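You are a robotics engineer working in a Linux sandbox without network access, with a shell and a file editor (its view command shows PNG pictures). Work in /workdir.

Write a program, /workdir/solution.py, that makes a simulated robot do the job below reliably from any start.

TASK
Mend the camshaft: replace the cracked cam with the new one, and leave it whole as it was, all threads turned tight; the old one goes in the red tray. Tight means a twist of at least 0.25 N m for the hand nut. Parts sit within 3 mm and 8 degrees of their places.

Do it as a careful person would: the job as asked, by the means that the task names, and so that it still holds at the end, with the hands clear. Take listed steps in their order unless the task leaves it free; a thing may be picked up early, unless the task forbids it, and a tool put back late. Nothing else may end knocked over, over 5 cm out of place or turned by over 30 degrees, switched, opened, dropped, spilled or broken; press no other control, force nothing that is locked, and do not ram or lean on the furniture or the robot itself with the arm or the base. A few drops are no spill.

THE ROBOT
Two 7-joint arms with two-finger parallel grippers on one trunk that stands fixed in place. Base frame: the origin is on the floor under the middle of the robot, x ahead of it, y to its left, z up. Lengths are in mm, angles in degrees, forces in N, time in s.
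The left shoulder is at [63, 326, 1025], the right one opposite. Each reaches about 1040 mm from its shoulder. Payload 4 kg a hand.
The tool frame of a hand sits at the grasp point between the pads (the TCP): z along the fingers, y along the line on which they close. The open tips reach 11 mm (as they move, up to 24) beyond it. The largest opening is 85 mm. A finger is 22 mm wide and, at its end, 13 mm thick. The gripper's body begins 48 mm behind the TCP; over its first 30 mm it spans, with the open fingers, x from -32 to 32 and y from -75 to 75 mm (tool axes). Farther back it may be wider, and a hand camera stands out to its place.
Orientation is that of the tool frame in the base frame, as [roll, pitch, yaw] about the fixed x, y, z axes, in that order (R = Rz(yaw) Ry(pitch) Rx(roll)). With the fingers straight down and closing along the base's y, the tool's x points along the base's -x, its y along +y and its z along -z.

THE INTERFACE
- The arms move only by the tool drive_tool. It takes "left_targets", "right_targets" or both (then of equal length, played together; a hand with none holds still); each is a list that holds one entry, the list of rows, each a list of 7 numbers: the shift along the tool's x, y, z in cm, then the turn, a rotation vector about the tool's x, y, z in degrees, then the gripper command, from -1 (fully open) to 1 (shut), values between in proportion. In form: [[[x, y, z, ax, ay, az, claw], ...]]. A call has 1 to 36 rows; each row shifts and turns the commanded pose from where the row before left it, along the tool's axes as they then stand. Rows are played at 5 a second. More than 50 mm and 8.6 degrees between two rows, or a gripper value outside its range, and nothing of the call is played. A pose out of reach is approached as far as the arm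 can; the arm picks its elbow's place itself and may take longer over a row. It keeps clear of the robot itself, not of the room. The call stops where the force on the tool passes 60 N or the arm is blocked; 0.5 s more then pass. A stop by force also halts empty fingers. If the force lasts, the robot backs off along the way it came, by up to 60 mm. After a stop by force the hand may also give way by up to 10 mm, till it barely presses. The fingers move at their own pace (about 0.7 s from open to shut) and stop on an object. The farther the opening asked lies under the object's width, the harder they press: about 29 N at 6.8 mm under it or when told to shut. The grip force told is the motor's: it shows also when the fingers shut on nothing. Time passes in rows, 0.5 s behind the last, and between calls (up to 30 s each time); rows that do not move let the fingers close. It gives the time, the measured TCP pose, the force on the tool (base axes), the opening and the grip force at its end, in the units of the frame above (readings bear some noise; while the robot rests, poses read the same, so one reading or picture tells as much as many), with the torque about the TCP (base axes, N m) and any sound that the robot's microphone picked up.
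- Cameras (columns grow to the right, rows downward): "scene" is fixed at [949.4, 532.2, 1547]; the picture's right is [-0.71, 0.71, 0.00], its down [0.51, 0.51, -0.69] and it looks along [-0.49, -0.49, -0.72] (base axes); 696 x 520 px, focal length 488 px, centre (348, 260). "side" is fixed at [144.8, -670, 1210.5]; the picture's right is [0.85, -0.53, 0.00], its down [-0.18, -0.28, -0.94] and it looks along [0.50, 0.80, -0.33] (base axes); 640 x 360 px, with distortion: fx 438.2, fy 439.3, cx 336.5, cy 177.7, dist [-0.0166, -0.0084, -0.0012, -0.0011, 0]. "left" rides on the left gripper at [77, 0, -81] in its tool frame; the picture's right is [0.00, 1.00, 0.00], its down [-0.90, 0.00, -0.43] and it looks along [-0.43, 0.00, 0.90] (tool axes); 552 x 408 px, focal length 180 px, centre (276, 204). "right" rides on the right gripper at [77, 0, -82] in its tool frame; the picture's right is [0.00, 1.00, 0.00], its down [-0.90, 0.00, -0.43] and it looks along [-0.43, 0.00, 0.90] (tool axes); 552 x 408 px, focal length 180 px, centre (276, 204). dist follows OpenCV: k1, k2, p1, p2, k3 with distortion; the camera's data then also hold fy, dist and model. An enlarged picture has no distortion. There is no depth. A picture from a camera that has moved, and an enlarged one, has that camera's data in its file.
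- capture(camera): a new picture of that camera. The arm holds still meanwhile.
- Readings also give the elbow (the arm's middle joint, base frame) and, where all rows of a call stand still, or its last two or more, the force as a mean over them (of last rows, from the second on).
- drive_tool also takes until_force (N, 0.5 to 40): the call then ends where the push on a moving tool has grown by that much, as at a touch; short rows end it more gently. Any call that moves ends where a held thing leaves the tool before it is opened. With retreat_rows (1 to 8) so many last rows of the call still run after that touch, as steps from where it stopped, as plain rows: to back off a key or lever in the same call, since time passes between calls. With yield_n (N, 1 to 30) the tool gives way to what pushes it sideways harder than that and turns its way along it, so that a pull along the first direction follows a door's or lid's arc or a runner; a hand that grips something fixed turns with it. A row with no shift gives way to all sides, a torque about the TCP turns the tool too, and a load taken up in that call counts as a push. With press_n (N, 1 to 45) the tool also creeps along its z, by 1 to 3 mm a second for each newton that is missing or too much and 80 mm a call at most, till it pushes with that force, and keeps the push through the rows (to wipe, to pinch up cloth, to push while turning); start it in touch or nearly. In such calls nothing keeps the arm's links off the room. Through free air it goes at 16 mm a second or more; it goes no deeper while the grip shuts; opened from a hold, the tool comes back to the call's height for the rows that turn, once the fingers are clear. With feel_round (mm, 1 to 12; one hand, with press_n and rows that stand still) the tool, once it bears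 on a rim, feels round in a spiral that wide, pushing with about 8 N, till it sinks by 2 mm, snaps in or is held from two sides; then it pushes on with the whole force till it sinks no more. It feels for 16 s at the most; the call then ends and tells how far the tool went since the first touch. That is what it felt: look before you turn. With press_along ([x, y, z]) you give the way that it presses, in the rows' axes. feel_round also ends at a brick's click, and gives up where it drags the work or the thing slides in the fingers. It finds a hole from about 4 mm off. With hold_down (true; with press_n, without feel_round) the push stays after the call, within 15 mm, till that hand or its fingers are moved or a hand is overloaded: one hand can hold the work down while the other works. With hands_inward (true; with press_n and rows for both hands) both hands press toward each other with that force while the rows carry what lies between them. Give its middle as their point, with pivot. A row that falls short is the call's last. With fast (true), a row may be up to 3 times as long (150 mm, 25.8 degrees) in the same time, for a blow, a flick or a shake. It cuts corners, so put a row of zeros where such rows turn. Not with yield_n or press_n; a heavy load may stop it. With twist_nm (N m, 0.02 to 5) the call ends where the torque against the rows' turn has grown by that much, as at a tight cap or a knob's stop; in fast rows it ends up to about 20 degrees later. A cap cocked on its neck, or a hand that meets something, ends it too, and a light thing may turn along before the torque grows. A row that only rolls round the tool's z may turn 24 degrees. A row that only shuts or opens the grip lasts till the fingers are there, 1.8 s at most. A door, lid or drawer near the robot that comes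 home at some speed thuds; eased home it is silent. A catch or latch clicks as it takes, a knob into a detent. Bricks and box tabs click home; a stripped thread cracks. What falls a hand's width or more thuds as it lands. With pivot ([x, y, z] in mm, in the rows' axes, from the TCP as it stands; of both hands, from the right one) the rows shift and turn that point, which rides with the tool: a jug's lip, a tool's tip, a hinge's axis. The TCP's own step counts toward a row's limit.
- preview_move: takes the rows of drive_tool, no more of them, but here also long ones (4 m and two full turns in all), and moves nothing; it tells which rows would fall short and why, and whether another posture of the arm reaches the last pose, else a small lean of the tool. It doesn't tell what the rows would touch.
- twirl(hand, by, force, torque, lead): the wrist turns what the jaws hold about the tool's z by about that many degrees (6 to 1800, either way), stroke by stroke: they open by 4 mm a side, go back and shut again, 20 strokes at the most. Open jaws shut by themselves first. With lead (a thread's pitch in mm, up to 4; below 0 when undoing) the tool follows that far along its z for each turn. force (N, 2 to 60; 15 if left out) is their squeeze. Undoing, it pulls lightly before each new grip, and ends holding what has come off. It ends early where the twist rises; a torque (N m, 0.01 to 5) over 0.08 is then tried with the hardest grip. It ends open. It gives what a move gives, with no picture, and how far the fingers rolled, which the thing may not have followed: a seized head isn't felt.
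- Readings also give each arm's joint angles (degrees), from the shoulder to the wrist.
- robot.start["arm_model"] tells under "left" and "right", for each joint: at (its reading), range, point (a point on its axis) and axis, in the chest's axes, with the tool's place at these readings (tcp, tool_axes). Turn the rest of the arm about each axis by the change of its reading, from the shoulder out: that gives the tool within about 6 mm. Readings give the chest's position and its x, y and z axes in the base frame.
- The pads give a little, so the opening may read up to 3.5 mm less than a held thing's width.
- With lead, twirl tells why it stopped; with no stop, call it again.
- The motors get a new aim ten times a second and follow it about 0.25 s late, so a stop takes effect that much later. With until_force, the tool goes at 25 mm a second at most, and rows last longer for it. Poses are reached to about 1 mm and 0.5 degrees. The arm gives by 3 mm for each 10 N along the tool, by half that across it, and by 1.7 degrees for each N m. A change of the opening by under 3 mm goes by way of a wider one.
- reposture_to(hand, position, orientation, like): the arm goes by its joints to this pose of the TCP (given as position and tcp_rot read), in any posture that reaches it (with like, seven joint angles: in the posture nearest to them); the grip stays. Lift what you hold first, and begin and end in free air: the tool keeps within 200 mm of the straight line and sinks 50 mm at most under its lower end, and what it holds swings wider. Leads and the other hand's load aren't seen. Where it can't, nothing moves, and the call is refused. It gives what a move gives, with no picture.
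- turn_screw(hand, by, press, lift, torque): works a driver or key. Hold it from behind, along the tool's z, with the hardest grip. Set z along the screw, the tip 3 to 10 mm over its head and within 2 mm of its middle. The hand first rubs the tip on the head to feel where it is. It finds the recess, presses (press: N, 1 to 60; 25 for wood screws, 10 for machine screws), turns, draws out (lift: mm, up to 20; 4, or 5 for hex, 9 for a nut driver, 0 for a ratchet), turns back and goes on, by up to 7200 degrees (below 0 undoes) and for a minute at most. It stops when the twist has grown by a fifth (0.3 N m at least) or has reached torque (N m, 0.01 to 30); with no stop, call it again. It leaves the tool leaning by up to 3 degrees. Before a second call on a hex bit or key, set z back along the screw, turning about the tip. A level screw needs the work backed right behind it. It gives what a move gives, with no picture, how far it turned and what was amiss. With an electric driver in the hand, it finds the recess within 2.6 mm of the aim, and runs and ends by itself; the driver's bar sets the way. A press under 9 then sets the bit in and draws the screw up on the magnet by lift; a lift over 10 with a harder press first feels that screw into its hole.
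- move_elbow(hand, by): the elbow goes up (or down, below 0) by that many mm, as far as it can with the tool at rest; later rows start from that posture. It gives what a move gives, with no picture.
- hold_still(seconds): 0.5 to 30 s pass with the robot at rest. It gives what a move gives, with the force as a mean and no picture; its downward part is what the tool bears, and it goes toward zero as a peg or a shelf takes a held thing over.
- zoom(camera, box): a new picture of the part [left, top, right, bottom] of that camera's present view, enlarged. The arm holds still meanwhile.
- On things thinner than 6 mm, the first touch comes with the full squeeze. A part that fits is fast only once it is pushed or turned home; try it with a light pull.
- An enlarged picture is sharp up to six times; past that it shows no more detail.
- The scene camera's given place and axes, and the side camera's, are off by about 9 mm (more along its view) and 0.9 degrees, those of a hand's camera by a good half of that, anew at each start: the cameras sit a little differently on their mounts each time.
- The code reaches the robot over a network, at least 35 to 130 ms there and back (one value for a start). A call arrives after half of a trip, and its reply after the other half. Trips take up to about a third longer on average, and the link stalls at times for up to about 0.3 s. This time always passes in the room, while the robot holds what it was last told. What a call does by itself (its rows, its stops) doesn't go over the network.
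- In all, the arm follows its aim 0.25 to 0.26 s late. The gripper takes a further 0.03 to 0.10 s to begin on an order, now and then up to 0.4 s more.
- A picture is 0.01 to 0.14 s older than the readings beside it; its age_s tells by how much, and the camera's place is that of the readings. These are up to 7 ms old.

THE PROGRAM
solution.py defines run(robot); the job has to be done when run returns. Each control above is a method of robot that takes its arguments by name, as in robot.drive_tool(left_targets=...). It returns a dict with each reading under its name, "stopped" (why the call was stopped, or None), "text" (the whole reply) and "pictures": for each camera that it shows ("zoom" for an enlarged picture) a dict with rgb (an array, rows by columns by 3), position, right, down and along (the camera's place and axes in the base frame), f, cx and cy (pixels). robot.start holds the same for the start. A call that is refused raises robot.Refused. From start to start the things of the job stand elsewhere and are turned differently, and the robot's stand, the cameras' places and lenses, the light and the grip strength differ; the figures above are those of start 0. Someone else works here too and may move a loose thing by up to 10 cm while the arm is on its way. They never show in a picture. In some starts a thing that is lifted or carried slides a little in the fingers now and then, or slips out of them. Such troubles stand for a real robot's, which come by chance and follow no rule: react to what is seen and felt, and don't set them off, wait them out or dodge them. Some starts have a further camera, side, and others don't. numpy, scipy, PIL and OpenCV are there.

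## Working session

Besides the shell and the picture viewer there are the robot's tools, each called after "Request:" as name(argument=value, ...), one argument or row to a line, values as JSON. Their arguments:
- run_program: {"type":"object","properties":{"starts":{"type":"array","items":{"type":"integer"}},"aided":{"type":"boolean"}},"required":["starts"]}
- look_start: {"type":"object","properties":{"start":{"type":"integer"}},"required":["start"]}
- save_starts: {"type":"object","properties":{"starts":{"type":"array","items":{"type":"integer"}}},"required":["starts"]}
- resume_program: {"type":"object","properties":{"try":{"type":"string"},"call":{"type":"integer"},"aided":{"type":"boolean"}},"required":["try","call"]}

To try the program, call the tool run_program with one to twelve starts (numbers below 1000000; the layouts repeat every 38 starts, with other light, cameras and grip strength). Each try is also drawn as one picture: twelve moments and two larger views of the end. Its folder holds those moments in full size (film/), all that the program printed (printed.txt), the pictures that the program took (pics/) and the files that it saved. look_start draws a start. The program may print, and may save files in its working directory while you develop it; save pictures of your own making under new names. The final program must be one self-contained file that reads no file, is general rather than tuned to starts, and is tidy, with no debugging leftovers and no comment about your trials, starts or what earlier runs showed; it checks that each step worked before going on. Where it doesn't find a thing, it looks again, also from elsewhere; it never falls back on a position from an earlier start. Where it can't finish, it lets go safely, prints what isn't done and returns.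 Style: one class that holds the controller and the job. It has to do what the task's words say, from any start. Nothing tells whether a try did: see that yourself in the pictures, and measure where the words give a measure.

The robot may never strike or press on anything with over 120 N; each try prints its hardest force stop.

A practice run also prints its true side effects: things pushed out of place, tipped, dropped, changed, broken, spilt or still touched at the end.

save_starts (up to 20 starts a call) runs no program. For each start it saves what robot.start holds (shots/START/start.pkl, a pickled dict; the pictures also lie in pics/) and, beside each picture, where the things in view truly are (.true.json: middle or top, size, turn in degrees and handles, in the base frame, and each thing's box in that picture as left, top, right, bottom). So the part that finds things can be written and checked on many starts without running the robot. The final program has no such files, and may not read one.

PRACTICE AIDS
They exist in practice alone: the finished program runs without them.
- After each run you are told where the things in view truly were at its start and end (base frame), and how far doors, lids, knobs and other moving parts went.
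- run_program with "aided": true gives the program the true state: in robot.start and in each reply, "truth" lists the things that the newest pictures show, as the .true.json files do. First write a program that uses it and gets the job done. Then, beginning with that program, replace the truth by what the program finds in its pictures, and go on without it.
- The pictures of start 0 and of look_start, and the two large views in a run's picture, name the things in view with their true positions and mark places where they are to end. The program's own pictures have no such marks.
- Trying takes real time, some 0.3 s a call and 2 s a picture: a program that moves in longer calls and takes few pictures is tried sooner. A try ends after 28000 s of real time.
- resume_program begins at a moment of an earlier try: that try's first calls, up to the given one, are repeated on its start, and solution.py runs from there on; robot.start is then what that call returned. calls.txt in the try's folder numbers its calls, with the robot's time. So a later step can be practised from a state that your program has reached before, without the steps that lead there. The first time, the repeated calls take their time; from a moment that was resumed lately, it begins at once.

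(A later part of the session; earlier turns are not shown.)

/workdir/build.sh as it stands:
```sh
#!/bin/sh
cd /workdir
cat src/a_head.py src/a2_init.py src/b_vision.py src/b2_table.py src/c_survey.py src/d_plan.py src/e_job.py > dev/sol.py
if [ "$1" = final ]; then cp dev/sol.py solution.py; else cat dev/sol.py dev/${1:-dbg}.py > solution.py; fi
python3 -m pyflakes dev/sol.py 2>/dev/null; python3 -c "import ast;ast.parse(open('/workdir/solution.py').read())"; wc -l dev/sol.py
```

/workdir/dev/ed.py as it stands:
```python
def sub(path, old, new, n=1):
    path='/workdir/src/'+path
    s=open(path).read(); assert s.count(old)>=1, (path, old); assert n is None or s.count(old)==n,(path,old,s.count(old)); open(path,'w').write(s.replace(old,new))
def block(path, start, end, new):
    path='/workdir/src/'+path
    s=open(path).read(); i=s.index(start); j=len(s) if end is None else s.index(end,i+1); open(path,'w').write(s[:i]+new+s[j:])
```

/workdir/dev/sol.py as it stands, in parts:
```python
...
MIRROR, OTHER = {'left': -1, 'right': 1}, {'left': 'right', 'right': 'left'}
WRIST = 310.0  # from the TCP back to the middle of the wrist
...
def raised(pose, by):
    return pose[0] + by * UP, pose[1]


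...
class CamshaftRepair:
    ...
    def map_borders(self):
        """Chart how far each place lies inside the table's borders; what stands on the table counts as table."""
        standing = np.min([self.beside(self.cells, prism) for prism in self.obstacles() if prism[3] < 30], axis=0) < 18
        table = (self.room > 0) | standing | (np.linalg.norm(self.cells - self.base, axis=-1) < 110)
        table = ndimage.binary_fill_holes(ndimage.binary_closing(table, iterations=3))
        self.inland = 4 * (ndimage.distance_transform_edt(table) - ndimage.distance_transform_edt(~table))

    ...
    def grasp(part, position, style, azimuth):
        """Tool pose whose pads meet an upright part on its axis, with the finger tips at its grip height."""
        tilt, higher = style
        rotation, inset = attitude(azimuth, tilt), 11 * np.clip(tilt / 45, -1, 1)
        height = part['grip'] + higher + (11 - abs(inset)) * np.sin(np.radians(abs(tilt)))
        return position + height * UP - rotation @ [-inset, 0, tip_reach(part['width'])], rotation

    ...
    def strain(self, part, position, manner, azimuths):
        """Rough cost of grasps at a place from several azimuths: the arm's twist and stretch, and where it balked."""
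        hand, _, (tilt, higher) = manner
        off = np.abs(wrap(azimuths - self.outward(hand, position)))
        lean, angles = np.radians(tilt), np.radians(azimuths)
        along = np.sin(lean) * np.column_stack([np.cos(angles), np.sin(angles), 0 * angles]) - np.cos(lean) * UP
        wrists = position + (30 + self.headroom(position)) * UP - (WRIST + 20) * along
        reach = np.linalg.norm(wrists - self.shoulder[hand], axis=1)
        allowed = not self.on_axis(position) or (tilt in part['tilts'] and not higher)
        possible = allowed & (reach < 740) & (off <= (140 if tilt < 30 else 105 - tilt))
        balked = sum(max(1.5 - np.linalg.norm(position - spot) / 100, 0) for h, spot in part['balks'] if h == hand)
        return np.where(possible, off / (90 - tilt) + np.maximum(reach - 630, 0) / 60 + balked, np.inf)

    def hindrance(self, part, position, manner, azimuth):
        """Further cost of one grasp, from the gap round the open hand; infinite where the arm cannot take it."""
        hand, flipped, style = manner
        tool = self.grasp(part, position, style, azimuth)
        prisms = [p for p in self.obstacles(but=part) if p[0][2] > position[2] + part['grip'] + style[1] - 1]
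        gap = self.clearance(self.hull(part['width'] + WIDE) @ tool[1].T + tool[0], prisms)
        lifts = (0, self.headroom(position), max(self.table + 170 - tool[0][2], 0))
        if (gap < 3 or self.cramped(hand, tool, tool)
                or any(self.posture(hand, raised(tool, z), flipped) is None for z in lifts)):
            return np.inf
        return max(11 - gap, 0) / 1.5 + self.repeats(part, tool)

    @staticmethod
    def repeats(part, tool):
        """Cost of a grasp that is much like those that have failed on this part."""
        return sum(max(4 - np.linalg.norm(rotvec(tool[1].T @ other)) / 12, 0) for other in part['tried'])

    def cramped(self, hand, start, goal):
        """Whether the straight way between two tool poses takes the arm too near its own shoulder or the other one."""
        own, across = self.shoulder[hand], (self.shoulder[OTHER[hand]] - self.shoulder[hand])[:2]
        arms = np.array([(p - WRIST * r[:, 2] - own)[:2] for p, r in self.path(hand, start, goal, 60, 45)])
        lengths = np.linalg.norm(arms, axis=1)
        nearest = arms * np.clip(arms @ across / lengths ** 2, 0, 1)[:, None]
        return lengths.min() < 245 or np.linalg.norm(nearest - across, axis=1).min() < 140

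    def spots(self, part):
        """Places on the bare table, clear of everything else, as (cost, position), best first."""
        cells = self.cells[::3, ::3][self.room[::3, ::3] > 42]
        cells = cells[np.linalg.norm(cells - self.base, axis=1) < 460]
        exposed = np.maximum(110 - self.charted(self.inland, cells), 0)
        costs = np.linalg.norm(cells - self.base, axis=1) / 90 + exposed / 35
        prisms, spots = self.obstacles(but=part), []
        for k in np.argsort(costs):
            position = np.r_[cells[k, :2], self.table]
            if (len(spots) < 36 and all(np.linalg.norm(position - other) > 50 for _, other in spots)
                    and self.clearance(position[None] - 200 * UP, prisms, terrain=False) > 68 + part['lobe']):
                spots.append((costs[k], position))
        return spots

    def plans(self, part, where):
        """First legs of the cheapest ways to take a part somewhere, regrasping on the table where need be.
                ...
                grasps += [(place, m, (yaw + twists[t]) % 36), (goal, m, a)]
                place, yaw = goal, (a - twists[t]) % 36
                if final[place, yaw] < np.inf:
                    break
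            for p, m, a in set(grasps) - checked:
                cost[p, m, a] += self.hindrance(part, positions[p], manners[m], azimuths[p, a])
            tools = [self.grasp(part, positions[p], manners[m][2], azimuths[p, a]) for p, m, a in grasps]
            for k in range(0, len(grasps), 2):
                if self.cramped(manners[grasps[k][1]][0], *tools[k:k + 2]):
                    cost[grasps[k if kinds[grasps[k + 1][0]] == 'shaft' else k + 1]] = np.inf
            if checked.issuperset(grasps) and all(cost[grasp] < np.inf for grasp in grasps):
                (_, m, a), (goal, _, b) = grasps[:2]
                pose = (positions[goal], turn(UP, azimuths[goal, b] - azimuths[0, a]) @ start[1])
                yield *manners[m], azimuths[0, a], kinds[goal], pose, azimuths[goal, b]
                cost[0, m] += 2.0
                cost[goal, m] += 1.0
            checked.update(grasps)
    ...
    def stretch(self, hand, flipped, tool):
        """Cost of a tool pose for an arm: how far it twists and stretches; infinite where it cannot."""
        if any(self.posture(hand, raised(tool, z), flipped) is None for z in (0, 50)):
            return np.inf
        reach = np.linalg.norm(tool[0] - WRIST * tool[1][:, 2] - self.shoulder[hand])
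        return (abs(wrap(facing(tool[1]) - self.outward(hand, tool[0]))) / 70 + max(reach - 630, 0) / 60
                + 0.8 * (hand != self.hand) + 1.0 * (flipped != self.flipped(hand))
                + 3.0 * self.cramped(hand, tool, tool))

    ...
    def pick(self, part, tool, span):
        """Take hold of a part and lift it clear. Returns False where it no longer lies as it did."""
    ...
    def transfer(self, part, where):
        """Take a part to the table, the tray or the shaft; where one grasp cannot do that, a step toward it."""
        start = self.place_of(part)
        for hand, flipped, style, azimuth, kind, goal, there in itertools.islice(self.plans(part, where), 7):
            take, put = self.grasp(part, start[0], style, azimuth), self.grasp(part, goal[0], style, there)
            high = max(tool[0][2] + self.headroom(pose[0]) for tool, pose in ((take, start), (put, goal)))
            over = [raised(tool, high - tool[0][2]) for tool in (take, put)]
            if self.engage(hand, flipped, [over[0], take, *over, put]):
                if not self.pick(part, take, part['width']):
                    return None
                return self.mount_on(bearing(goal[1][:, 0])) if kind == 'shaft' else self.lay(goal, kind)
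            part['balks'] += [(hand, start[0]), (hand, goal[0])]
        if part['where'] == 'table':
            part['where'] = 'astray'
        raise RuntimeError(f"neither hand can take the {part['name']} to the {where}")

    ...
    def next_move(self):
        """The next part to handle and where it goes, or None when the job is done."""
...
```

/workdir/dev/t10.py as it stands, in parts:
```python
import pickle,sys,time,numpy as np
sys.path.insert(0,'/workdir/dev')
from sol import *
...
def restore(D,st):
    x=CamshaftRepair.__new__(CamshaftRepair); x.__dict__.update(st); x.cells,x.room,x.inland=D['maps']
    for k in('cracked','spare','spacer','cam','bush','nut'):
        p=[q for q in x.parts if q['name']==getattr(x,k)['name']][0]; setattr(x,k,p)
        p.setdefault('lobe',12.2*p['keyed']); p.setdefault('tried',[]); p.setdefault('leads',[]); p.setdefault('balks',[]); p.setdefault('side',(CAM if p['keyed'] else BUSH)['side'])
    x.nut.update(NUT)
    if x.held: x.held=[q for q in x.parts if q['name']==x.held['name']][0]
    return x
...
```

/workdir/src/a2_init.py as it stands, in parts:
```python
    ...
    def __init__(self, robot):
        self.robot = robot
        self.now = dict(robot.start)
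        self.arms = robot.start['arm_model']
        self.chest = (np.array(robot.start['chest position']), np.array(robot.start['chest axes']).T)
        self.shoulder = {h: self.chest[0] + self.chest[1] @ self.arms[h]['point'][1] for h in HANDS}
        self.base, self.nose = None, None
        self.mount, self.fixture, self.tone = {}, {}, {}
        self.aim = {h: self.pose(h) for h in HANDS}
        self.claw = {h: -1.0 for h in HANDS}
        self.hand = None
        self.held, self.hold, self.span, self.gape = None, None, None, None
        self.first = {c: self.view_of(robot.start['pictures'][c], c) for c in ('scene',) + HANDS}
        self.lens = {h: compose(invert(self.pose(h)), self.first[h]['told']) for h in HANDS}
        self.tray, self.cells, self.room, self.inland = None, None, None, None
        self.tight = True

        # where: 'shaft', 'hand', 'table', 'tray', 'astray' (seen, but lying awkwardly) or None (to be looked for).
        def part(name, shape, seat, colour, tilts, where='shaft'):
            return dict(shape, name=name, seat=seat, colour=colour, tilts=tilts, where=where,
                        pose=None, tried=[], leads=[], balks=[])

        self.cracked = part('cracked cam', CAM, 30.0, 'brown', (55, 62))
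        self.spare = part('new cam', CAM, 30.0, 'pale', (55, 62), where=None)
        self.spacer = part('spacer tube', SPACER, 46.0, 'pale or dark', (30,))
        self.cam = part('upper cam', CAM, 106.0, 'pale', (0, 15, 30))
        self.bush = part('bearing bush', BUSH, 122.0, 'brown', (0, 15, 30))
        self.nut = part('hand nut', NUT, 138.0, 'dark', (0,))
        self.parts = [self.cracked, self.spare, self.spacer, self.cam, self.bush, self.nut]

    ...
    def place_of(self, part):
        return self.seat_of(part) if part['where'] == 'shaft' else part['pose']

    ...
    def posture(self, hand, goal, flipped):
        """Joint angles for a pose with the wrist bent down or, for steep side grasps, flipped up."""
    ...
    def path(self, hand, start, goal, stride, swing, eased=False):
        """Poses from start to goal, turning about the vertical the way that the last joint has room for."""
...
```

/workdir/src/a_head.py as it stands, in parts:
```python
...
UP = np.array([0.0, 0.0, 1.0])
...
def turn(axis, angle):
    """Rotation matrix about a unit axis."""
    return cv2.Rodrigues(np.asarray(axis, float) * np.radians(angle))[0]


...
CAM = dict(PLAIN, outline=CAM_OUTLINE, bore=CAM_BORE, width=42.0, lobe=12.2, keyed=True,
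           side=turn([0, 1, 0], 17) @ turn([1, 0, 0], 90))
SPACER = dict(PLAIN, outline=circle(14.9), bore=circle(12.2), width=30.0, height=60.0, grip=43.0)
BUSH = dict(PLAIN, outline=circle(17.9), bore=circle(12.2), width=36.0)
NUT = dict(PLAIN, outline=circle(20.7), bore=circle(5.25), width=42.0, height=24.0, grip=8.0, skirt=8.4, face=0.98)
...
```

```bash
cd /workdir && cat > dev/e6.py <<'E'
import sys; sys.path.insert(0,'/workdir/dev')
from ed import *
block('d_plan.py',"    def cramped(","    def spots(",'''    def elbow_room(self, hand, start, goal):
        """Room to spare between the arm and either shoulder on the straight way between two tool poses."""
        own, across = self.shoulder[hand], (self.shoulder[OTHER[hand]] - self.shoulder[hand])[:2]
        arms = np.array([(p - WRIST * r[:, 2] - own)[:2] for p, r in self.path(hand, start, goal, 60, 45)])
        lengths = np.linalg.norm(arms, axis=1)
        nearest = arms * np.clip(arms @ across / lengths ** 2, 0, 1)[:, None]
        return min(lengths.min() - 245, np.linalg.norm(nearest - across, axis=1).min() - 140)

''')
sub('d_plan.py','''        if (gap < 3 or self.cramped(hand, tool, tool)
                or any(self.posture(hand, raised(tool, z), flipped) is None for z in lifts)):
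            return np.inf
        return max(11 - gap, 0) / 1.5 + self.repeats(part, tool)
''','''        room = self.elbow_room(hand, tool, tool)
        if gap < 3 or room < 0 or any(self.posture(hand, raised(tool, z), flipped) is None for z in lifts):
            return np.inf
        return max(11 - gap, 0) / 1.5 + max(40 - room, 0) / 20 + self.repeats(part, tool)
''')
sub('d_plan.py',"if self.cramped(manners[grasps[k][1]][0], *tools[k:k + 2]):","if self.elbow_room(manners[grasps[k][1]][0], *tools[k:k + 2]) < 0:")
sub('d_plan.py',"+ 3.0 * self.cramped(hand, tool, tool))","+ max(-self.elbow_room(hand, tool, tool), 0) / 20)")
sub('d_plan.py',"the arm's twist and stretch, and where it balked.","the arm's twist and stretch, and places it shuns.")
sub('d_plan.py','''        balked = sum(max(1.5 - np.linalg.norm(position - spot) / 100, 0) for h, spot in part['balks'] if h == hand)
''','''        shunned = sum(max(1.5 - np.linalg.norm(position - spot) / 100, 0) for h, spot in part['shun'] if h == hand)
''')
sub('d_plan.py',"/ 60 + balked,","/ 60 + shunned,")
sub('a2_init.py',"balks=[]","shun=[]")
sub('a2_init.py','''or None (to be looked for).
''','''or None (to be looked for).
        # tried: grasps that have not done it; leads: places where it seemed to lie; shun: a hand's poor places for it.
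''')
sub('e_job.py',"part['balks'] +=","part['shun'] +=")
sub('e_job.py','''                if not self.pick(part, take, part['width']):
''','''                if part['where'] == kind == 'table':
                    part['shun'].append((hand, start[0]))
                if not self.pick(part, take, part['width']):
''')
E
python3 dev/e6.py && sed -i "s/'balks'/'shun'/" dev/t10.py && ./build.sh && awk 'length>120' dev/sol.py; time python3 dev/t26.py 029_start166 029_start182 | cut -c1-90 | awk '/call|029/{n=0;print;next} n++<2'; cat dev/t24.py | head -60
```

```text
1560 dev/sol.py
029_start166
 call 190 cracked cam shaft tray
     right True (62, 0.0) 55 table [-192.   96.    0.] 85 gaps 252 185
     right True (55, 0.0) 45 table [-192.   96.    0.] 95 gaps 212 223
 call 227 cracked cam table tray
     left False (15, 0.0) 75 tray [ 252. -240.    4.] -15 gaps 668 657
     left False (0, 0.0) 75 tray [ 252. -240.    4.] -15 gaps 668 655
 call 249 new cam table shaft
     right True (55, 0.0) 101 shaft [ 0.  0. 30.] 45 gaps 319 212
     right False (55, 0.0) 101 shaft [ 0.  0. 30.] 45 gaps 319 212
029_start182
 call 175 cracked cam shaft tray
     right True (62, 0.0) 55 table [-252.  132.    0.] 105 gaps 213 175
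     right True (55, 0.0) 55 table [ 252. -384.    0.] 35 gaps 218 544
 call 195 cracked cam table tray
     left False (0, 0.0) 85 tray [ 236. -196.    4.] -5 gaps 667 665
     left False (0, 0.0) 85 tray [ 245. -208.    4.] -5 gaps 667 664
 call 216 new cam table shaft
     left False (0, 0.0) -43 table [-204.   84.    0.] 85 gaps 667 667
     left False (15, 0.0) 147 table [-168.   48.    0.] -75 gaps 667 667
 call 231 new cam table shaft
     left False (0, 0.0) 55 table [-204.   84.    0.] 85 gaps 667 667
     left False (0, 7.0) 55 table [-168.   48.    0.] 85 gaps 667 667
 call 272 new cam table shaft
     left False (0, 7.0) 46 table [-168.   48.    0.] 85 gaps 667 667
     left False (0, 7.0) 46 table [-204.   84.    0.] 85 gaps 667 667
import sys,pickle,glob,time; sys.path.insert(0,'/workdir/dev')
from t10 import *
from multiprocessing import Pool
def one(run):
    try: D=pickle.load(open(run+'/log.pkl','rb'))
    except Exception: return run,''
    for e in D['log']:
        if e[0]!='state' or e[2]['base'] is None: continue
        x=restore(D,e[2])
        if x.tray is None or x.held or any(p['where'] in(None,'astray') for p in x.parts) or x.next_move()[1]!='tray': continue
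        p=next(x.plans(x.cracked,'tray'),None)
        was=[l for l in open(run+'/trace.txt').read().split('transfer cracked cam')[1].split('\n') if '] lay ' in l]
        if not p: return run,'NONE'
        tool=x.grasp(x.cracked,p[5][0],p[2],p[6]); pts=x.hull(62)@tool[1].T+tool[0]
        return run,f"{p[0]} {p[2]} {p[4]} at {((p[5][0]-x.tray[0])@x.tray[1])[0]:.0f} rel {wrap(p[6]-bearing(x.tray[1][:,0]),180):.0f} gap {x.clearance(pts,x.obstacles(but=x.cracked)[8:12],False):.1f} | was {was and was[0].split()[3]}"
    return run,''
if __name__=='__main__':
    for run,o in Pool(2).imap(one,sorted(r for a in sys.argv[1:] for r in glob.glob('/workdir/runs/'+a))): print(run[-8:],o,flush=True)
real	0m30.858s
user	0m29.576s
sys	0m1.486s
```

```bash
cd /workdir && cat > dev/t27.py <<'E'
import os; os.environ['OMP_NUM_THREADS']='1'; os.environ['OPENBLAS_NUM_THREADS']='1'
import sys,pickle,glob,time; sys.path.insert(0,'/workdir/dev')
from t10 import *
from multiprocessing import Pool
def one(run):
    try:
        D=pickle.load(open(run+'/log.pkl','rb'))
        st=[e[2] for e in D['log'] if e[0]=='state' and e[2]['base'] is not None and e[2]['tray'] is not None and e[2]['spare']['where']=='table'][0]
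        x=restore(D,st)
        if x.nut['where']!='shaft': return run,'skip'
        for p,sh in zip(x.parts,(CAM,CAM,SPACER,CAM,BUSH,NUT)): p.update(sh)
    except Exception as e: return run,'skip '+repr(e)[:40]
    rng=np.random.default_rng(1); legs=[]; t=time.time(); worst=999
    while x.next_move() and len(legs)<25:
        x.map_borders()
        part,where=x.next_move(); start=x.place_of(part)
        p=next(x.plans(part,where),None)
        if p is None: legs.append('NONE:'+part['name']); break
        h,f,s,a,kind,goal,b=p
        worst=min(worst,x.elbow_room(h,x.grasp(part,start[0],s,a),x.grasp(part,goal[0],s,b)))
        if part['where']==kind=='table': part['shun'].append((h,start[0]))
        x.hand=h
        part.update(where=str(kind),pose=(goal[0]+np.r_[rng.normal(0,1.2,2),0],turn(UP,rng.normal(0,1))@goal[1]))
        legs.append(part['name'].split()[0][:2]+h[0].upper()+str(s[0]))
    return run,f"{len(legs)} room {worst:.0f} {time.time()-t:.0f}s "+' '.join(legs)
if __name__=='__main__':
    for run,o in Pool(2).imap(one,sorted(r for a in sys.argv[1:] for r in glob.glob('/workdir/runs/'+a))): print(run[14:],o,flush=True)
E
timeout 570 python3 dev/t27.py '029*' '022*' '023*' '026*' 2>&1 | tee dev/t27.out
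```

```text
022_start100 12 room 142 17s haR0 beR30 upR30 spR30 crR55 crR15 neL15 neR55 spR30 upR30 beR30 haR0
022_start101 11 room 38 16s haL0 beL30 upL30 spL30 crL55 crL15 neL55 spL30 upL30 beL30 haL0
022_start102 12 room 24 19s haL0 beL30 upL30 spL30 crL55 crL15 neL30 neL55 spL30 upL30 beL30 haL0
022_start103 11 room 50 15s haL0 beL30 upL30 spL30 crL55 crL15 neL55 spL30 upL30 beL30 haL0
022_start104 12 room 20 20s haL0 beL30 upL30 spL30 crL55 crL15 neR30 neR55 spR30 upR30 beR30 haL0
022_start105 12 room 70 18s haL0 beL30 upL30 spL30 crL55 crL15 neL15 neL55 spL30 upL30 beL30 haL0
022_start106 12 room 41 21s haL0 beL15 upL15 spL30 crR55 crL15 neL0 neR62 spL30 upL15 beL15 haL0
022_start107 12 room 25 19s haL0 beL30 upL30 spL30 crL55 crL15 neL30 neL55 spL30 upL30 beL30 haL0
022_start108 12 room 99 19s haR0 beR30 upR30 spR30 crR55 crR15 neL30 neL55 spL30 upR30 beR30 haR0
022_start109 11 room 56 17s haR0 beR30 upR30 spR30 crR55 crR15 neR55 spR30 upR30 beR30 haR0
022_start110 12 room 41 16s haR0 beR30 upR30 spR30 crR55 crR15 neR15 neR55 spR30 upR30 beR30 haR0
022_start111 11 room 14 16s haR0 beR30 upR30 spR30 crR55 crR0 neR55 spR30 upR30 beR30 haR0
023_start112 11 room 48 13s haR0 beR30 upR30 spR30 crR55 crR15 neR55 spR30 upR30 beR30 haR0
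023_start113 12 room 36 19s haL0 beL30 upL30 spL30 crL55 crL15 neL15 neL55 spL30 upL30 beL30 haL0
023_start114 12 room 35 23s haL0 beL30 upL30 spL30 crL55 crL15 neL15 neL55 spL30 upL30 beL30 haL0
023_start115 11 room 65 18s haL0 beL30 upL30 spL30 crR55 crR15 neL55 spL30 upL30 beL30 haL0
023_start116 11 room 60 27s haR0 beR30 upR30 spR30 crR55 crR15 neR55 spR30 upR30 beR30 haR0
023_start117 12 room 43 23s haR0 beR30 upR30 spR30 crR55 crR15 neL15 neR55 spR30 upR30 beR30 haR0
023_start118 12 room 42 22s haL0 beL30 upL30 spL30 crL55 crL15 neL15 neL55 spL30 upL30 beL30 haL0
023_start119 12 room 174 23s haL0 beL30 upL30 spL30 crL55 crR15 neL15 neR55 spL30 upL30 beL30 haL0
026_start128 11 room 28 25s haL0 beL15 upL0 spL30 crL55 crL15 neR55 spL30 upL0 beL15 haL0
029_start144 12 room 16 22s haL0 beL15 upL15 spL30 crR55 crL15 neL15 neR55 spL30 upL15 beL15 haL0
029_start166 11 room 43 22s haL0 beL15 upL0 spL30 crR55 crL0 neR55 spL30 upL0 beL15 haL0
029_start182 12 room 36 25s haL0 beL15 upL15 spL30 crR55 crL15 neL0 neR55 spL30 upL15 beL15 haL0
029_start204 11 room 42 21s haL0 beL15 upL0 spL30 crR55 crL0 neR55 spL30 upL0 beL15 haL0
```

```bash
cd /workdir && ./build.sh && echo DROPS=3 >> solution.py
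```

```text
1560 dev/sol.py
```

Request:
run_program(
  starts=[182,220,242,258,280,296],
  aided=true,
)

```text
start 182: the program ran to its end; ended at 1374 s after 504 calls; force stops 0; side effects: none; picture: runs/030_start182/film.png
truly, at the start (base frame, mm): cam middle [276.0, 617.0, 748.0], turned -133.0 degrees; spacer tube middle [414.0, 484.0, 816.0], turned -45.0 degrees; cam middle [405.0, 476.0, 854.0], turned -45.0 degrees; bearing bush middle [414.0, 484.0, 870.0], turned -45.0 degrees; hand nut middle [414.0, 484.0, 890.0], turned -45.0 degrees; cracked cam middle [405.0, 476.0, 778.0], turned -45.0 degrees; worn tray top [647.0, 289.0, 744.0], turned -53.0 degrees
truly, at the end (base frame, mm): cam middle [405.0, 476.0, 778.0], turned -45.0 degrees; spacer tube middle [464.0, 551.0, 754.0], turned 38.0 degrees; cam middle [267.0, 702.0, 748.0], turned 166.0 degrees; bearing bush middle [366.0, 653.0, 748.0], turned -45.0 degrees; hand nut middle [508.0, 388.0, 752.0], turned 160.0 degrees; cracked cam middle [633.0, 285.0, 752.0], turned -95.0 degrees; worn tray top [647.0, 289.0, 744.0], turned -53.0 degrees
Not done: the spacer tube is not on the shaft.
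Not done: the upper cam is not on the shaft.
Not done: the bearing bush is not on the shaft.
Not done: the hand nut is not on the shaft.
Not done: the hand nut is not tight.
{'the upper cam slipped out of the fingers': 1, 'the spacer tube slipped out of the finge': 1, 'the fingers did not get hold of the uppe': 1, 'neither hand can get at the spacer tube': 13}

start 220: the program ran to its end; ended at 1489 s after 424 calls; force stops 0; side effects: none; picture: runs/030_start220/film.png
truly, at the start (base frame, mm): cam middle [276.0, 617.0, 748.0], turned -133.0 degrees; spacer tube middle [414.0, 484.0, 816.0], turned -45.0 degrees; cam middle [405.0, 476.0, 854.0], turned -45.0 degrees; bearing bush middle [414.0, 484.0, 870.0], turned -45.0 degrees; hand nut middle [414.0, 484.0, 890.0], turned -45.0 degrees; cracked cam middle [405.0, 476.0, 778.0], turned -45.0 degrees; worn tray top [647.0, 289.0, 744.0], turned -53.0 degrees; camshaft leaflet middle [574.0, 682.0, 873.0], turned -51.0 degrees
truly, at the end (base frame, mm): cam middle [405.0, 476.0, 778.0], turned -45.0 degrees; spacer tube middle [414.0, 484.0, 816.0], turned 139.0 degrees; cam middle [405.0, 476.0, 854.0], turned -45.0 degrees; bearing bush middle [414.0, 484.0, 870.0], turned -49.0 degrees; hand nut middle [414.0, 484.0, 890.0], turned 160.0 degrees; cracked cam middle [637.0, 289.0, 752.0], turned -95.0 degrees; worn tray top [647.0, 289.0, 744.0], turned -53.0 degrees
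Done: the new cam is in, the hand nut is tight and the cracked cam lies in the tray.
{'the upper cam slipped out of the fingers': 1, 'the new cam slipped out of the fingers': 1, 'the spacer tube slipped out of the finge': 1}

start 242: the program ran to its end; ended at 1322 s after 497 calls; force stops 0; side effects: shaft spacer on the floor; picture: runs/030_start242/film.png
truly, at the start (base frame, mm): cam middle [361.0, 546.0, 748.0], turned 10.0 degrees; spacer tube middle [449.0, 449.0, 816.0], turned -45.0 degrees; cam middle [440.0, 440.0, 854.0], turned -45.0 degrees; bearing bush middle [449.0, 449.0, 870.0], turned -45.0 degrees; hand nut middle [449.0, 449.0, 890.0], turned -45.0 degrees; cracked cam middle [440.0, 440.0, 778.0], turned -45.0 degrees; worn tray top [697.0, 208.0, 744.0], turned -62.0 degrees; camshaft leaflet middle [578.0, 680.0, 873.0], turned -61.0 degrees
truly, at the end (base frame, mm): cam middle [361.0, 546.0, 748.0], turned 10.0 degrees; spacer tube middle [327.0, 45.0, 30.0], turned 33.0 degrees; cam middle [309.0, 644.0, 748.0], turned -35.0 degrees; bearing bush middle [632.0, 353.0, 748.0], turned -53.0 degrees; hand nut middle [532.0, 339.0, 752.0], turned 166.0 degrees; cracked cam middle [440.0, 440.0, 778.0], turned -45.0 degrees; worn tray top [697.0, 208.0, 744.0], turned -62.0 degrees
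Not done: the cracked cam is not in the tray.
Not done: the new cam is not on the shaft.
Not done: the spacer tube is not on the shaft.
Not done: the upper cam is not on the shaft.
Not done: the bearing bush is not on the shaft.
Not done: the hand nut is not on the shaft.
Not done: the hand nut is not tight.
{'the spacer tube slipped out of the finge': 1, 'the spacer tube is nowhere to be seen': 4}

start 258: the program ran to its end; ended at 3945 s after 937 calls; force stops 0; side effects: cam new on the floor; picture: runs/030_start258/film.png
truly, at the start (base frame, mm): cam middle [276.0, 617.0, 748.0], turned -133.0 degrees; spacer tube middle [414.0, 484.0, 816.0], turned -45.0 degrees; cam middle [405.0, 476.0, 854.0], turned -45.0 degrees; bearing bush middle [414.0, 484.0, 870.0], turned -45.0 degrees; hand nut middle [414.0, 484.0, 890.0], turned -45.0 degrees; cracked cam middle [405.0, 476.0, 778.0], turned -45.0 degrees; worn tray top [647.0, 289.0, 744.0], turned -53.0 degrees
truly, at the end (base frame, mm): cam middle [-439.0, 274.0, 17.0], turned -35.0 degrees; spacer tube middle [750.0, 388.0, 770.0], turned -131.0 degrees; cam middle [257.0, 724.0, 748.0], turned -4.0 degrees; bearing bush middle [378.0, 642.0, 748.0], turned -54.0 degrees; hand nut middle [509.0, 387.0, 752.0], turned 162.0 degrees; cracked cam middle [638.0, 289.0, 752.0], turned -95.0 degrees; worn tray top [647.0, 289.0, 744.0], turned -53.0 degrees
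Not done: the new cam is not on the shaft.
Not done: the spacer tube is not on the shaft.
Not done: the upper cam is not on the shaft.
Not done: the bearing bush is not on the shaft.
Not done: the hand nut is not on the shaft.
Not done: the hand nut is not tight.
{'the spacer tube slipped out of the finge': 1, 'the new cam slipped out of the fingers': 1, 'neither hand can get at the new cam': 14}

start 280: the program ran to its end; ended at 1218 s after 341 calls; force stops 0; side effects: none; picture: runs/030_start280/film.png
truly, at the start (base frame, mm): cam middle [361.0, 546.0, 748.0], turned 10.0 degrees; spacer tube middle [449.0, 449.0, 816.0], turned -45.0 degrees; cam middle [440.0, 440.0, 854.0], turned -45.0 degrees; bearing bush middle [449.0, 449.0, 870.0], turned -45.0 degrees; hand nut middle [449.0, 449.0, 890.0], turned -45.0 degrees; cracked cam middle [440.0, 440.0, 778.0], turned -45.0 degrees; worn tray top [697.0, 208.0, 744.0], turned -62.0 degrees; camshaft leaflet middle [578.0, 680.0, 873.0], turned -61.0 degrees
truly, at the end (base frame, mm): cam middle [441.0, 440.0, 778.0], turned -45.0 degrees; spacer tube middle [449.0, 449.0, 816.0], turned 90.0 degrees; cam middle [441.0, 440.0, 854.0], turned -45.0 degrees; bearing bush middle [449.0, 449.0, 870.0], turned -44.0 degrees; hand nut middle [449.0, 449.0, 890.0], turned -103.0 degrees; cracked cam middle [685.0, 212.0, 752.0], turned -105.0 degrees; worn tray top [697.0, 208.0, 744.0], turned -62.0 degrees
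Done: the new cam is in, the hand nut is tight and the cracked cam lies in the tray.
{'the new cam slipped out of the fingers': 1, 'the spacer tube slipped out of the finge': 1, 'the hand nut slipped out of the fingers': 1}

start 296: the program ran to its end; ended at 1130 s after 318 calls; force stops 0; side effects: none; picture: runs/030_start296/film.png
truly, at the start (base frame, mm): cam middle [276.0, 617.0, 748.0], turned -133.0 degrees; spacer tube middle [414.0, 484.0, 816.0], turned -45.0 degrees; cam middle [405.0, 476.0, 854.0], turned -45.0 degrees; bearing bush middle [414.0, 484.0, 870.0], turned -45.0 degrees; hand nut middle [414.0, 484.0, 890.0], turned -45.0 degrees; cracked cam middle [405.0, 476.0, 778.0], turned -45.0 degrees; worn tray top [647.0, 289.0, 744.0], turned -53.0 degrees; camshaft leaflet middle [574.0, 682.0, 873.0], turned -51.0 degrees
truly, at the end (base frame, mm): cam middle [405.0, 476.0, 778.0], turned -45.0 degrees; spacer tube middle [413.0, 484.0, 816.0], turned -56.0 degrees; cam middle [405.0, 475.0, 854.0], turned -45.0 degrees; bearing bush middle [414.0, 484.0, 870.0], turned 170.0 degrees; hand nut middle [414.0, 484.0, 890.0], turned 151.0 degrees; cracked cam middle [634.0, 289.0, 752.0], turned -95.0 degrees; worn tray top [647.0, 289.0, 744.0], turned -53.0 degrees
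Done: the new cam is in, the hand nut is tight and the cracked cam lies in the tray.
{'the bearing bush slipped out of the fing': 1, 'the spacer tube slipped out of the finge': 1, 'the upper cam slipped out of the fingers': 1}
```

View /workdir/runs/030_start182/film.png

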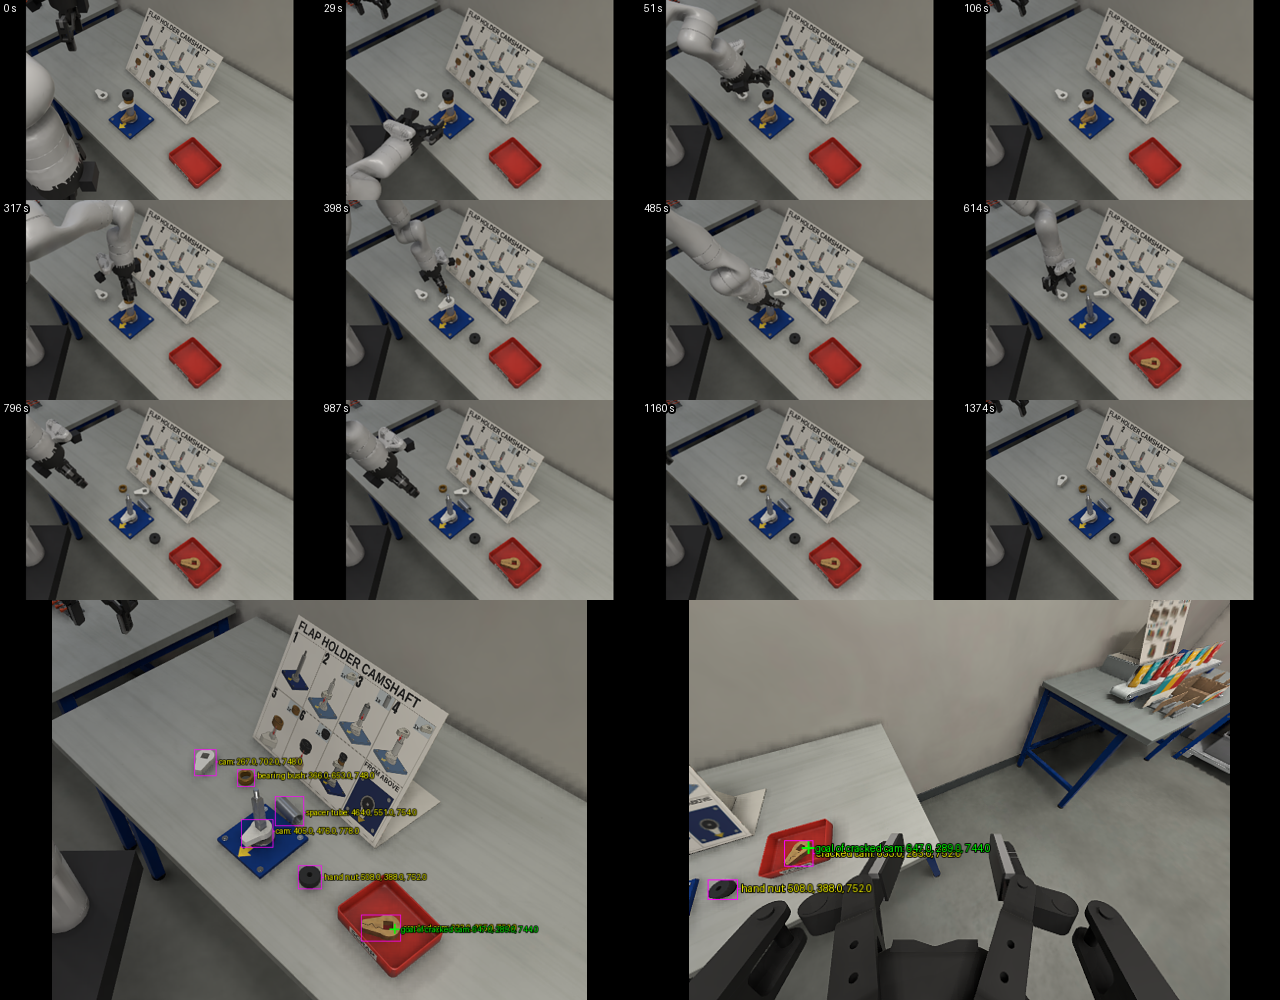

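```bash
cd /workdir && for r in 182 258 242; do echo "=== $r"; grep -v "preview\|REFUSED\|reposture_to\|twirl\|still\|stop \|bear_down\|slide to" runs/030_start$r/trace.txt | cut -c1-150 | awk '/DROP/{n=0; print prev} n++<14 && seen {print} /DROP/{if(!seen)print; seen=1} {prev=$0}'; done
```

```text
=== 182
[418 #95] lay table [-156.  252.    0.] -136 1.0
[421 #96] #### DROP upper cam [-88.4 143.5  96. ]
[422 #97] EXC RuntimeError('the upper cam slipped out of the fingers') 
[422 #98] engage left False True
[428 #102] overlook (np.float64(98.66152678065028), False) 2
[428 #103] sight upper cam None q 0.25 [-129.8  120.9   21. ] shift [ 8.4  2.  -0. ] axis [0.64, 0.77, 0.0]
[428 #104] sight upper cam None q 0.71 [ 50.8 138.1   0.5] shift [34.8  6.1  0.5] axis [-0.02, -0.02, 1.0]
[428 #104] == transfer spacer tube shaft -> table [ 0.  0. 46.] -136
[475 #108] engage left False True
[475 #108] pick spacer tube z [0.22, 0.45, -0.87] az 64 30.0
[495 #114] picked True 29.7 40.4 [0.1, 5.8, 3.1, 123.0, 39.5, 43.1, -88.9]
[495 #114] lay table [-156.  240.    0.] -116 1.0
[499 #116] fit_held spacer tube q 0.65 shift [-0.  -1.2 -1.9] rot [ 0.5 -0.  -0. ]
[508 #121] sight spacer tube table q 0.48 [-155.4  240.5   -0.1] shift [ 0.6  0.5 -0.1] axis [-0.0, -0.0, 1.0]
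[508 #121] == transfer cracked cam shaft -> tray [ 0.  0. 30.] -136
[709 #209] picked True 29.4 40.5 [-25.6, 30.8, 35.9, 133.9, 22.9, -6.8, -54.1]
[712 #210] #### DROP spacer tube [-21.6  35.1 167.7]
[713 #211] EXC RuntimeError('the spacer tube slipped out of the fingers') 
[721 #215] engage left False True
[725 #219] overlook (np.float64(24.145542217575194), False) 2
[725 #220] sight spacer tube None q 0.0 [-51.4 135.4  -0. ] shift [-3.4 -8.6 -0. ] axis [0.0, 0.0, 1.0]
[725 #221] sight spacer tube None q 0.18 [ 74.2 -88.4   0. ] shift [-9.8  7.6  0. ] axis [-0.0, 0.0, 1.0]
[725 #222] sight spacer tube None q 0.0 [ 55.3 167.2   0. ] shift [-0.7  3.2  0. ] axis [0.0, 0.0, 1.0]
[725 #223] sight spacer tube None q 0.19 [ 40.5 118.4  -0. ] shift [ 0.5 -1.6 -0. ] axis [-0.0, -0.0, 1.0]
[725 #224] sight spacer tube None q 0.62 [70.5 41.5 15. ] shift [-0.8  0.5 -0. ] axis [-0.6, 0.8, 0.0]
[725 #224] == rescue spacer tube [70.5 41.5 15. ] axis [-0.6, 0.8, 0.0]
[725 #225] engage left False True
[725 #225] pick upper cam z [0.0, 0.0, -1.0] az 102 66.4
[750 #228] sight upper cam astray q 0.74 [ 48.7 146.9  -0.2] shift [-2.1  8.8 -0.2] axis [-0.0, -0.0, 1.0]
[759 #232] EXC RuntimeError('the fingers did not get hold of the upper cam') 
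=== 258
[466 #106] lay table [336. -96.   0.] 165 1.0
[468 #107] #### DROP spacer tube [ 58.4 -13.1 157.8]
[469 #108] EXC RuntimeError('the spacer tube slipped out of the fingers') 
[480 #112] engage left False True
[484 #116] overlook (np.float64(-30.360250311301783), False) 2
[484 #117] sight spacer tube None q 0.23 [-149.8  219.9   -0. ] shift [-1.8 -0.1 -0. ] axis [0.0, -0.0, 1.0]
[484 #118] sight spacer tube None q 0.52 [268.5 -51.   15. ] shift [-1.1  2.2 -0. ] axis [-0.99, 0.15, 0.0]
[484 #119] sight spacer tube None q 0.24 [-117.6   91.2    0. ] shift [-1.6 -8.8  0. ] axis [0.0, -0.0, 1.0]
[484 #120] sight spacer tube None q 0.0 [-36.3 153.2   4.6] shift [-0.3 21.2  4.6] axis [-0.03, -0.47, 0.88]
[484 #121] sight spacer tube None q 0.32 [209.3 -40.9  15. ] shift [ 2.8 -3.7 -0. ] axis [1.0, -0.04, 0.0]
[484 #122] sight spacer tube None q 0.19 [ 81.7 -88.5  -0. ] shift [-6.3  7.5 -0. ] axis [-0.0, -0.0, 1.0]
[484 #123] sight spacer tube None q 0.0 [-161.2  201.6   15. ] shift [ 0.   3.1 -0. ] axis [0.19, 0.98, -0.0]
[484 #124] sight spacer tube None q 0.2 [-33.7 153.3  15. ] shift [ 3.5 -1.2 -0. ] axis [0.15, 0.99, 0.0]
[484 #125] sight spacer tube None q 0.0 [-80.4 -14.   20.7] shift [-1.1  1.  -2.3] axis [0.72, 0.69, 0.1]
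[484 #126] sight spacer tube None q 0.24 [-143.8  177.6   -0. ] shift [ 4.2 -6.4 -0. ] axis [-0.0, -0.0, 1.0]
[843 #230] picked True 41.9 38.1 [60.3, 75.9, -31.4, 64.8, -2.4, -15.7, 36.7]
[846 #231] #### DROP new cam [ -0.8  -1.4 168.1]
[848 #232] EXC RuntimeError('the new cam slipped out of the fingers') 
[856 #237] engage left False True
[862 #241] overlook (np.float64(-0.2547013810489121), False) 2
[862 #242] sight new cam None q 0.37 [-163.2  218.7   23.2] shift [0.8 2.7 2.2] axis [0.98, -0.03, -0.18]
[862 #243] sight new cam None q 0.0 [ 5.3 15.3 30.2] shift [-27.9  -6.6   1.2] axis [0.67, -0.74, 0.0]
[862 #244] sight new cam None q 0.0 [-1.2 -0.6 38. ] shift [-1.2 -0.6 -0. ] axis [-0.0, 0.0, 1.0]
[862 #245] sight new cam None q 0.0 [-155.8  252.1    0. ] shift [ 0.2 36.1  0. ] axis [0.0, -0.0, 1.0]
[862 #246] sight new cam None q 0.26 [379.  -94.4  -0. ] shift [-1.   1.6 -0. ] axis [0.0, -0.0, 1.0]
[862 #247] sight new cam None q 0.0 [-23.4 -49.   30.3] shift [-0.6 -3.2  1.3] axis [-0.7, -0.7, -0.1]
[862 #248] sight new cam None q 0.25 [324.3 -71.9  -0. ] shift [ 0.3  4.1 -0. ] axis [0.0, 0.0, 1.0]
[862 #249] sight new cam None q 0.0 [ 216.5 -180.3   25. ] shift [-10.1  19.6  -0. ] axis [-0.18, -0.98, 0.0]
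[862 #250] sight new cam None q 0.0 [-64.9  -7.6  29.9] shift [ 1.  -0.7  0.9] axis [-0.71, -0.7, -0.1]
[862 #251] sight new cam None q 0.0 [362.1 -96.9  21. ] shift [ 0.7 -1.  -0. ] axis [-0.05, 1.0, -0.0]
=== 242
[454 #104] lay table [276. -72.   0.] 175 1.0
[456 #105] #### DROP spacer tube [ 60.1 -14.5 156. ]
[457 #106] EXC RuntimeError('the spacer tube slipped out of the fingers') 
[468 #112] engage left False True
[472 #116] overlook (np.float64(-31.662506036151957), False) 2
[472 #117] sight spacer tube None q 0.19 [-91.8  91.2  -0. ] shift [-7.8 -0.8 -0. ] axis [-0.0, -0.0, 1.0]
[472 #118] sight spacer tube None q 0.0 [149.5 -95.6  -0. ] shift [-10.5   0.4  -0. ] axis [0.0, -0.0, 1.0]
[472 #119] sight spacer tube None q 0.19 [  73.4 -102.1   -0. ] shift [-2.6  9.9 -0. ] axis [-0.0, -0.0, 1.0]
[472 #120] sight spacer tube None q 0.18 [-118.1  173.5    0. ] shift [ 5.9 -2.5  0. ] axis [-0.0, -0.0, 1.0]
[472 #121] sight spacer tube None q 0.0 [-162.2  162.9   15. ] shift [-3.2  4.9 -0. ] axis [0.7, 0.72, -0.0]
[472 #122] sight spacer tube None q 0.0 [ 74.6 -13.8  23. ] shift [3.3 1.2 0. ] axis [-0.71, 0.71, -0.0]
[472 #123] sight spacer tube None q 0.2 [180.2 -98.2  15. ] shift [ 2.2 -2.2  0. ] axis [1.0, 0.01, -0.0]
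[472 #124] sight spacer tube None q 0.0 [-80.  -14.1  19.9] shift [-0.8  0.9 -3.1] axis [0.71, 0.69, 0.1]
[472 #125] sight spacer tube None q 0.31 [110.7 108.2  15. ] shift [-0.3 -0.5 -0. ] axis [-0.68, 0.74, 0.0]
[472 #126] sight spacer tube None q 0.0 [-12.4 -81.7  21.4] shift [ 2.6 -2.4 -1.6] axis [0.7, 0.71, 0.09]
```

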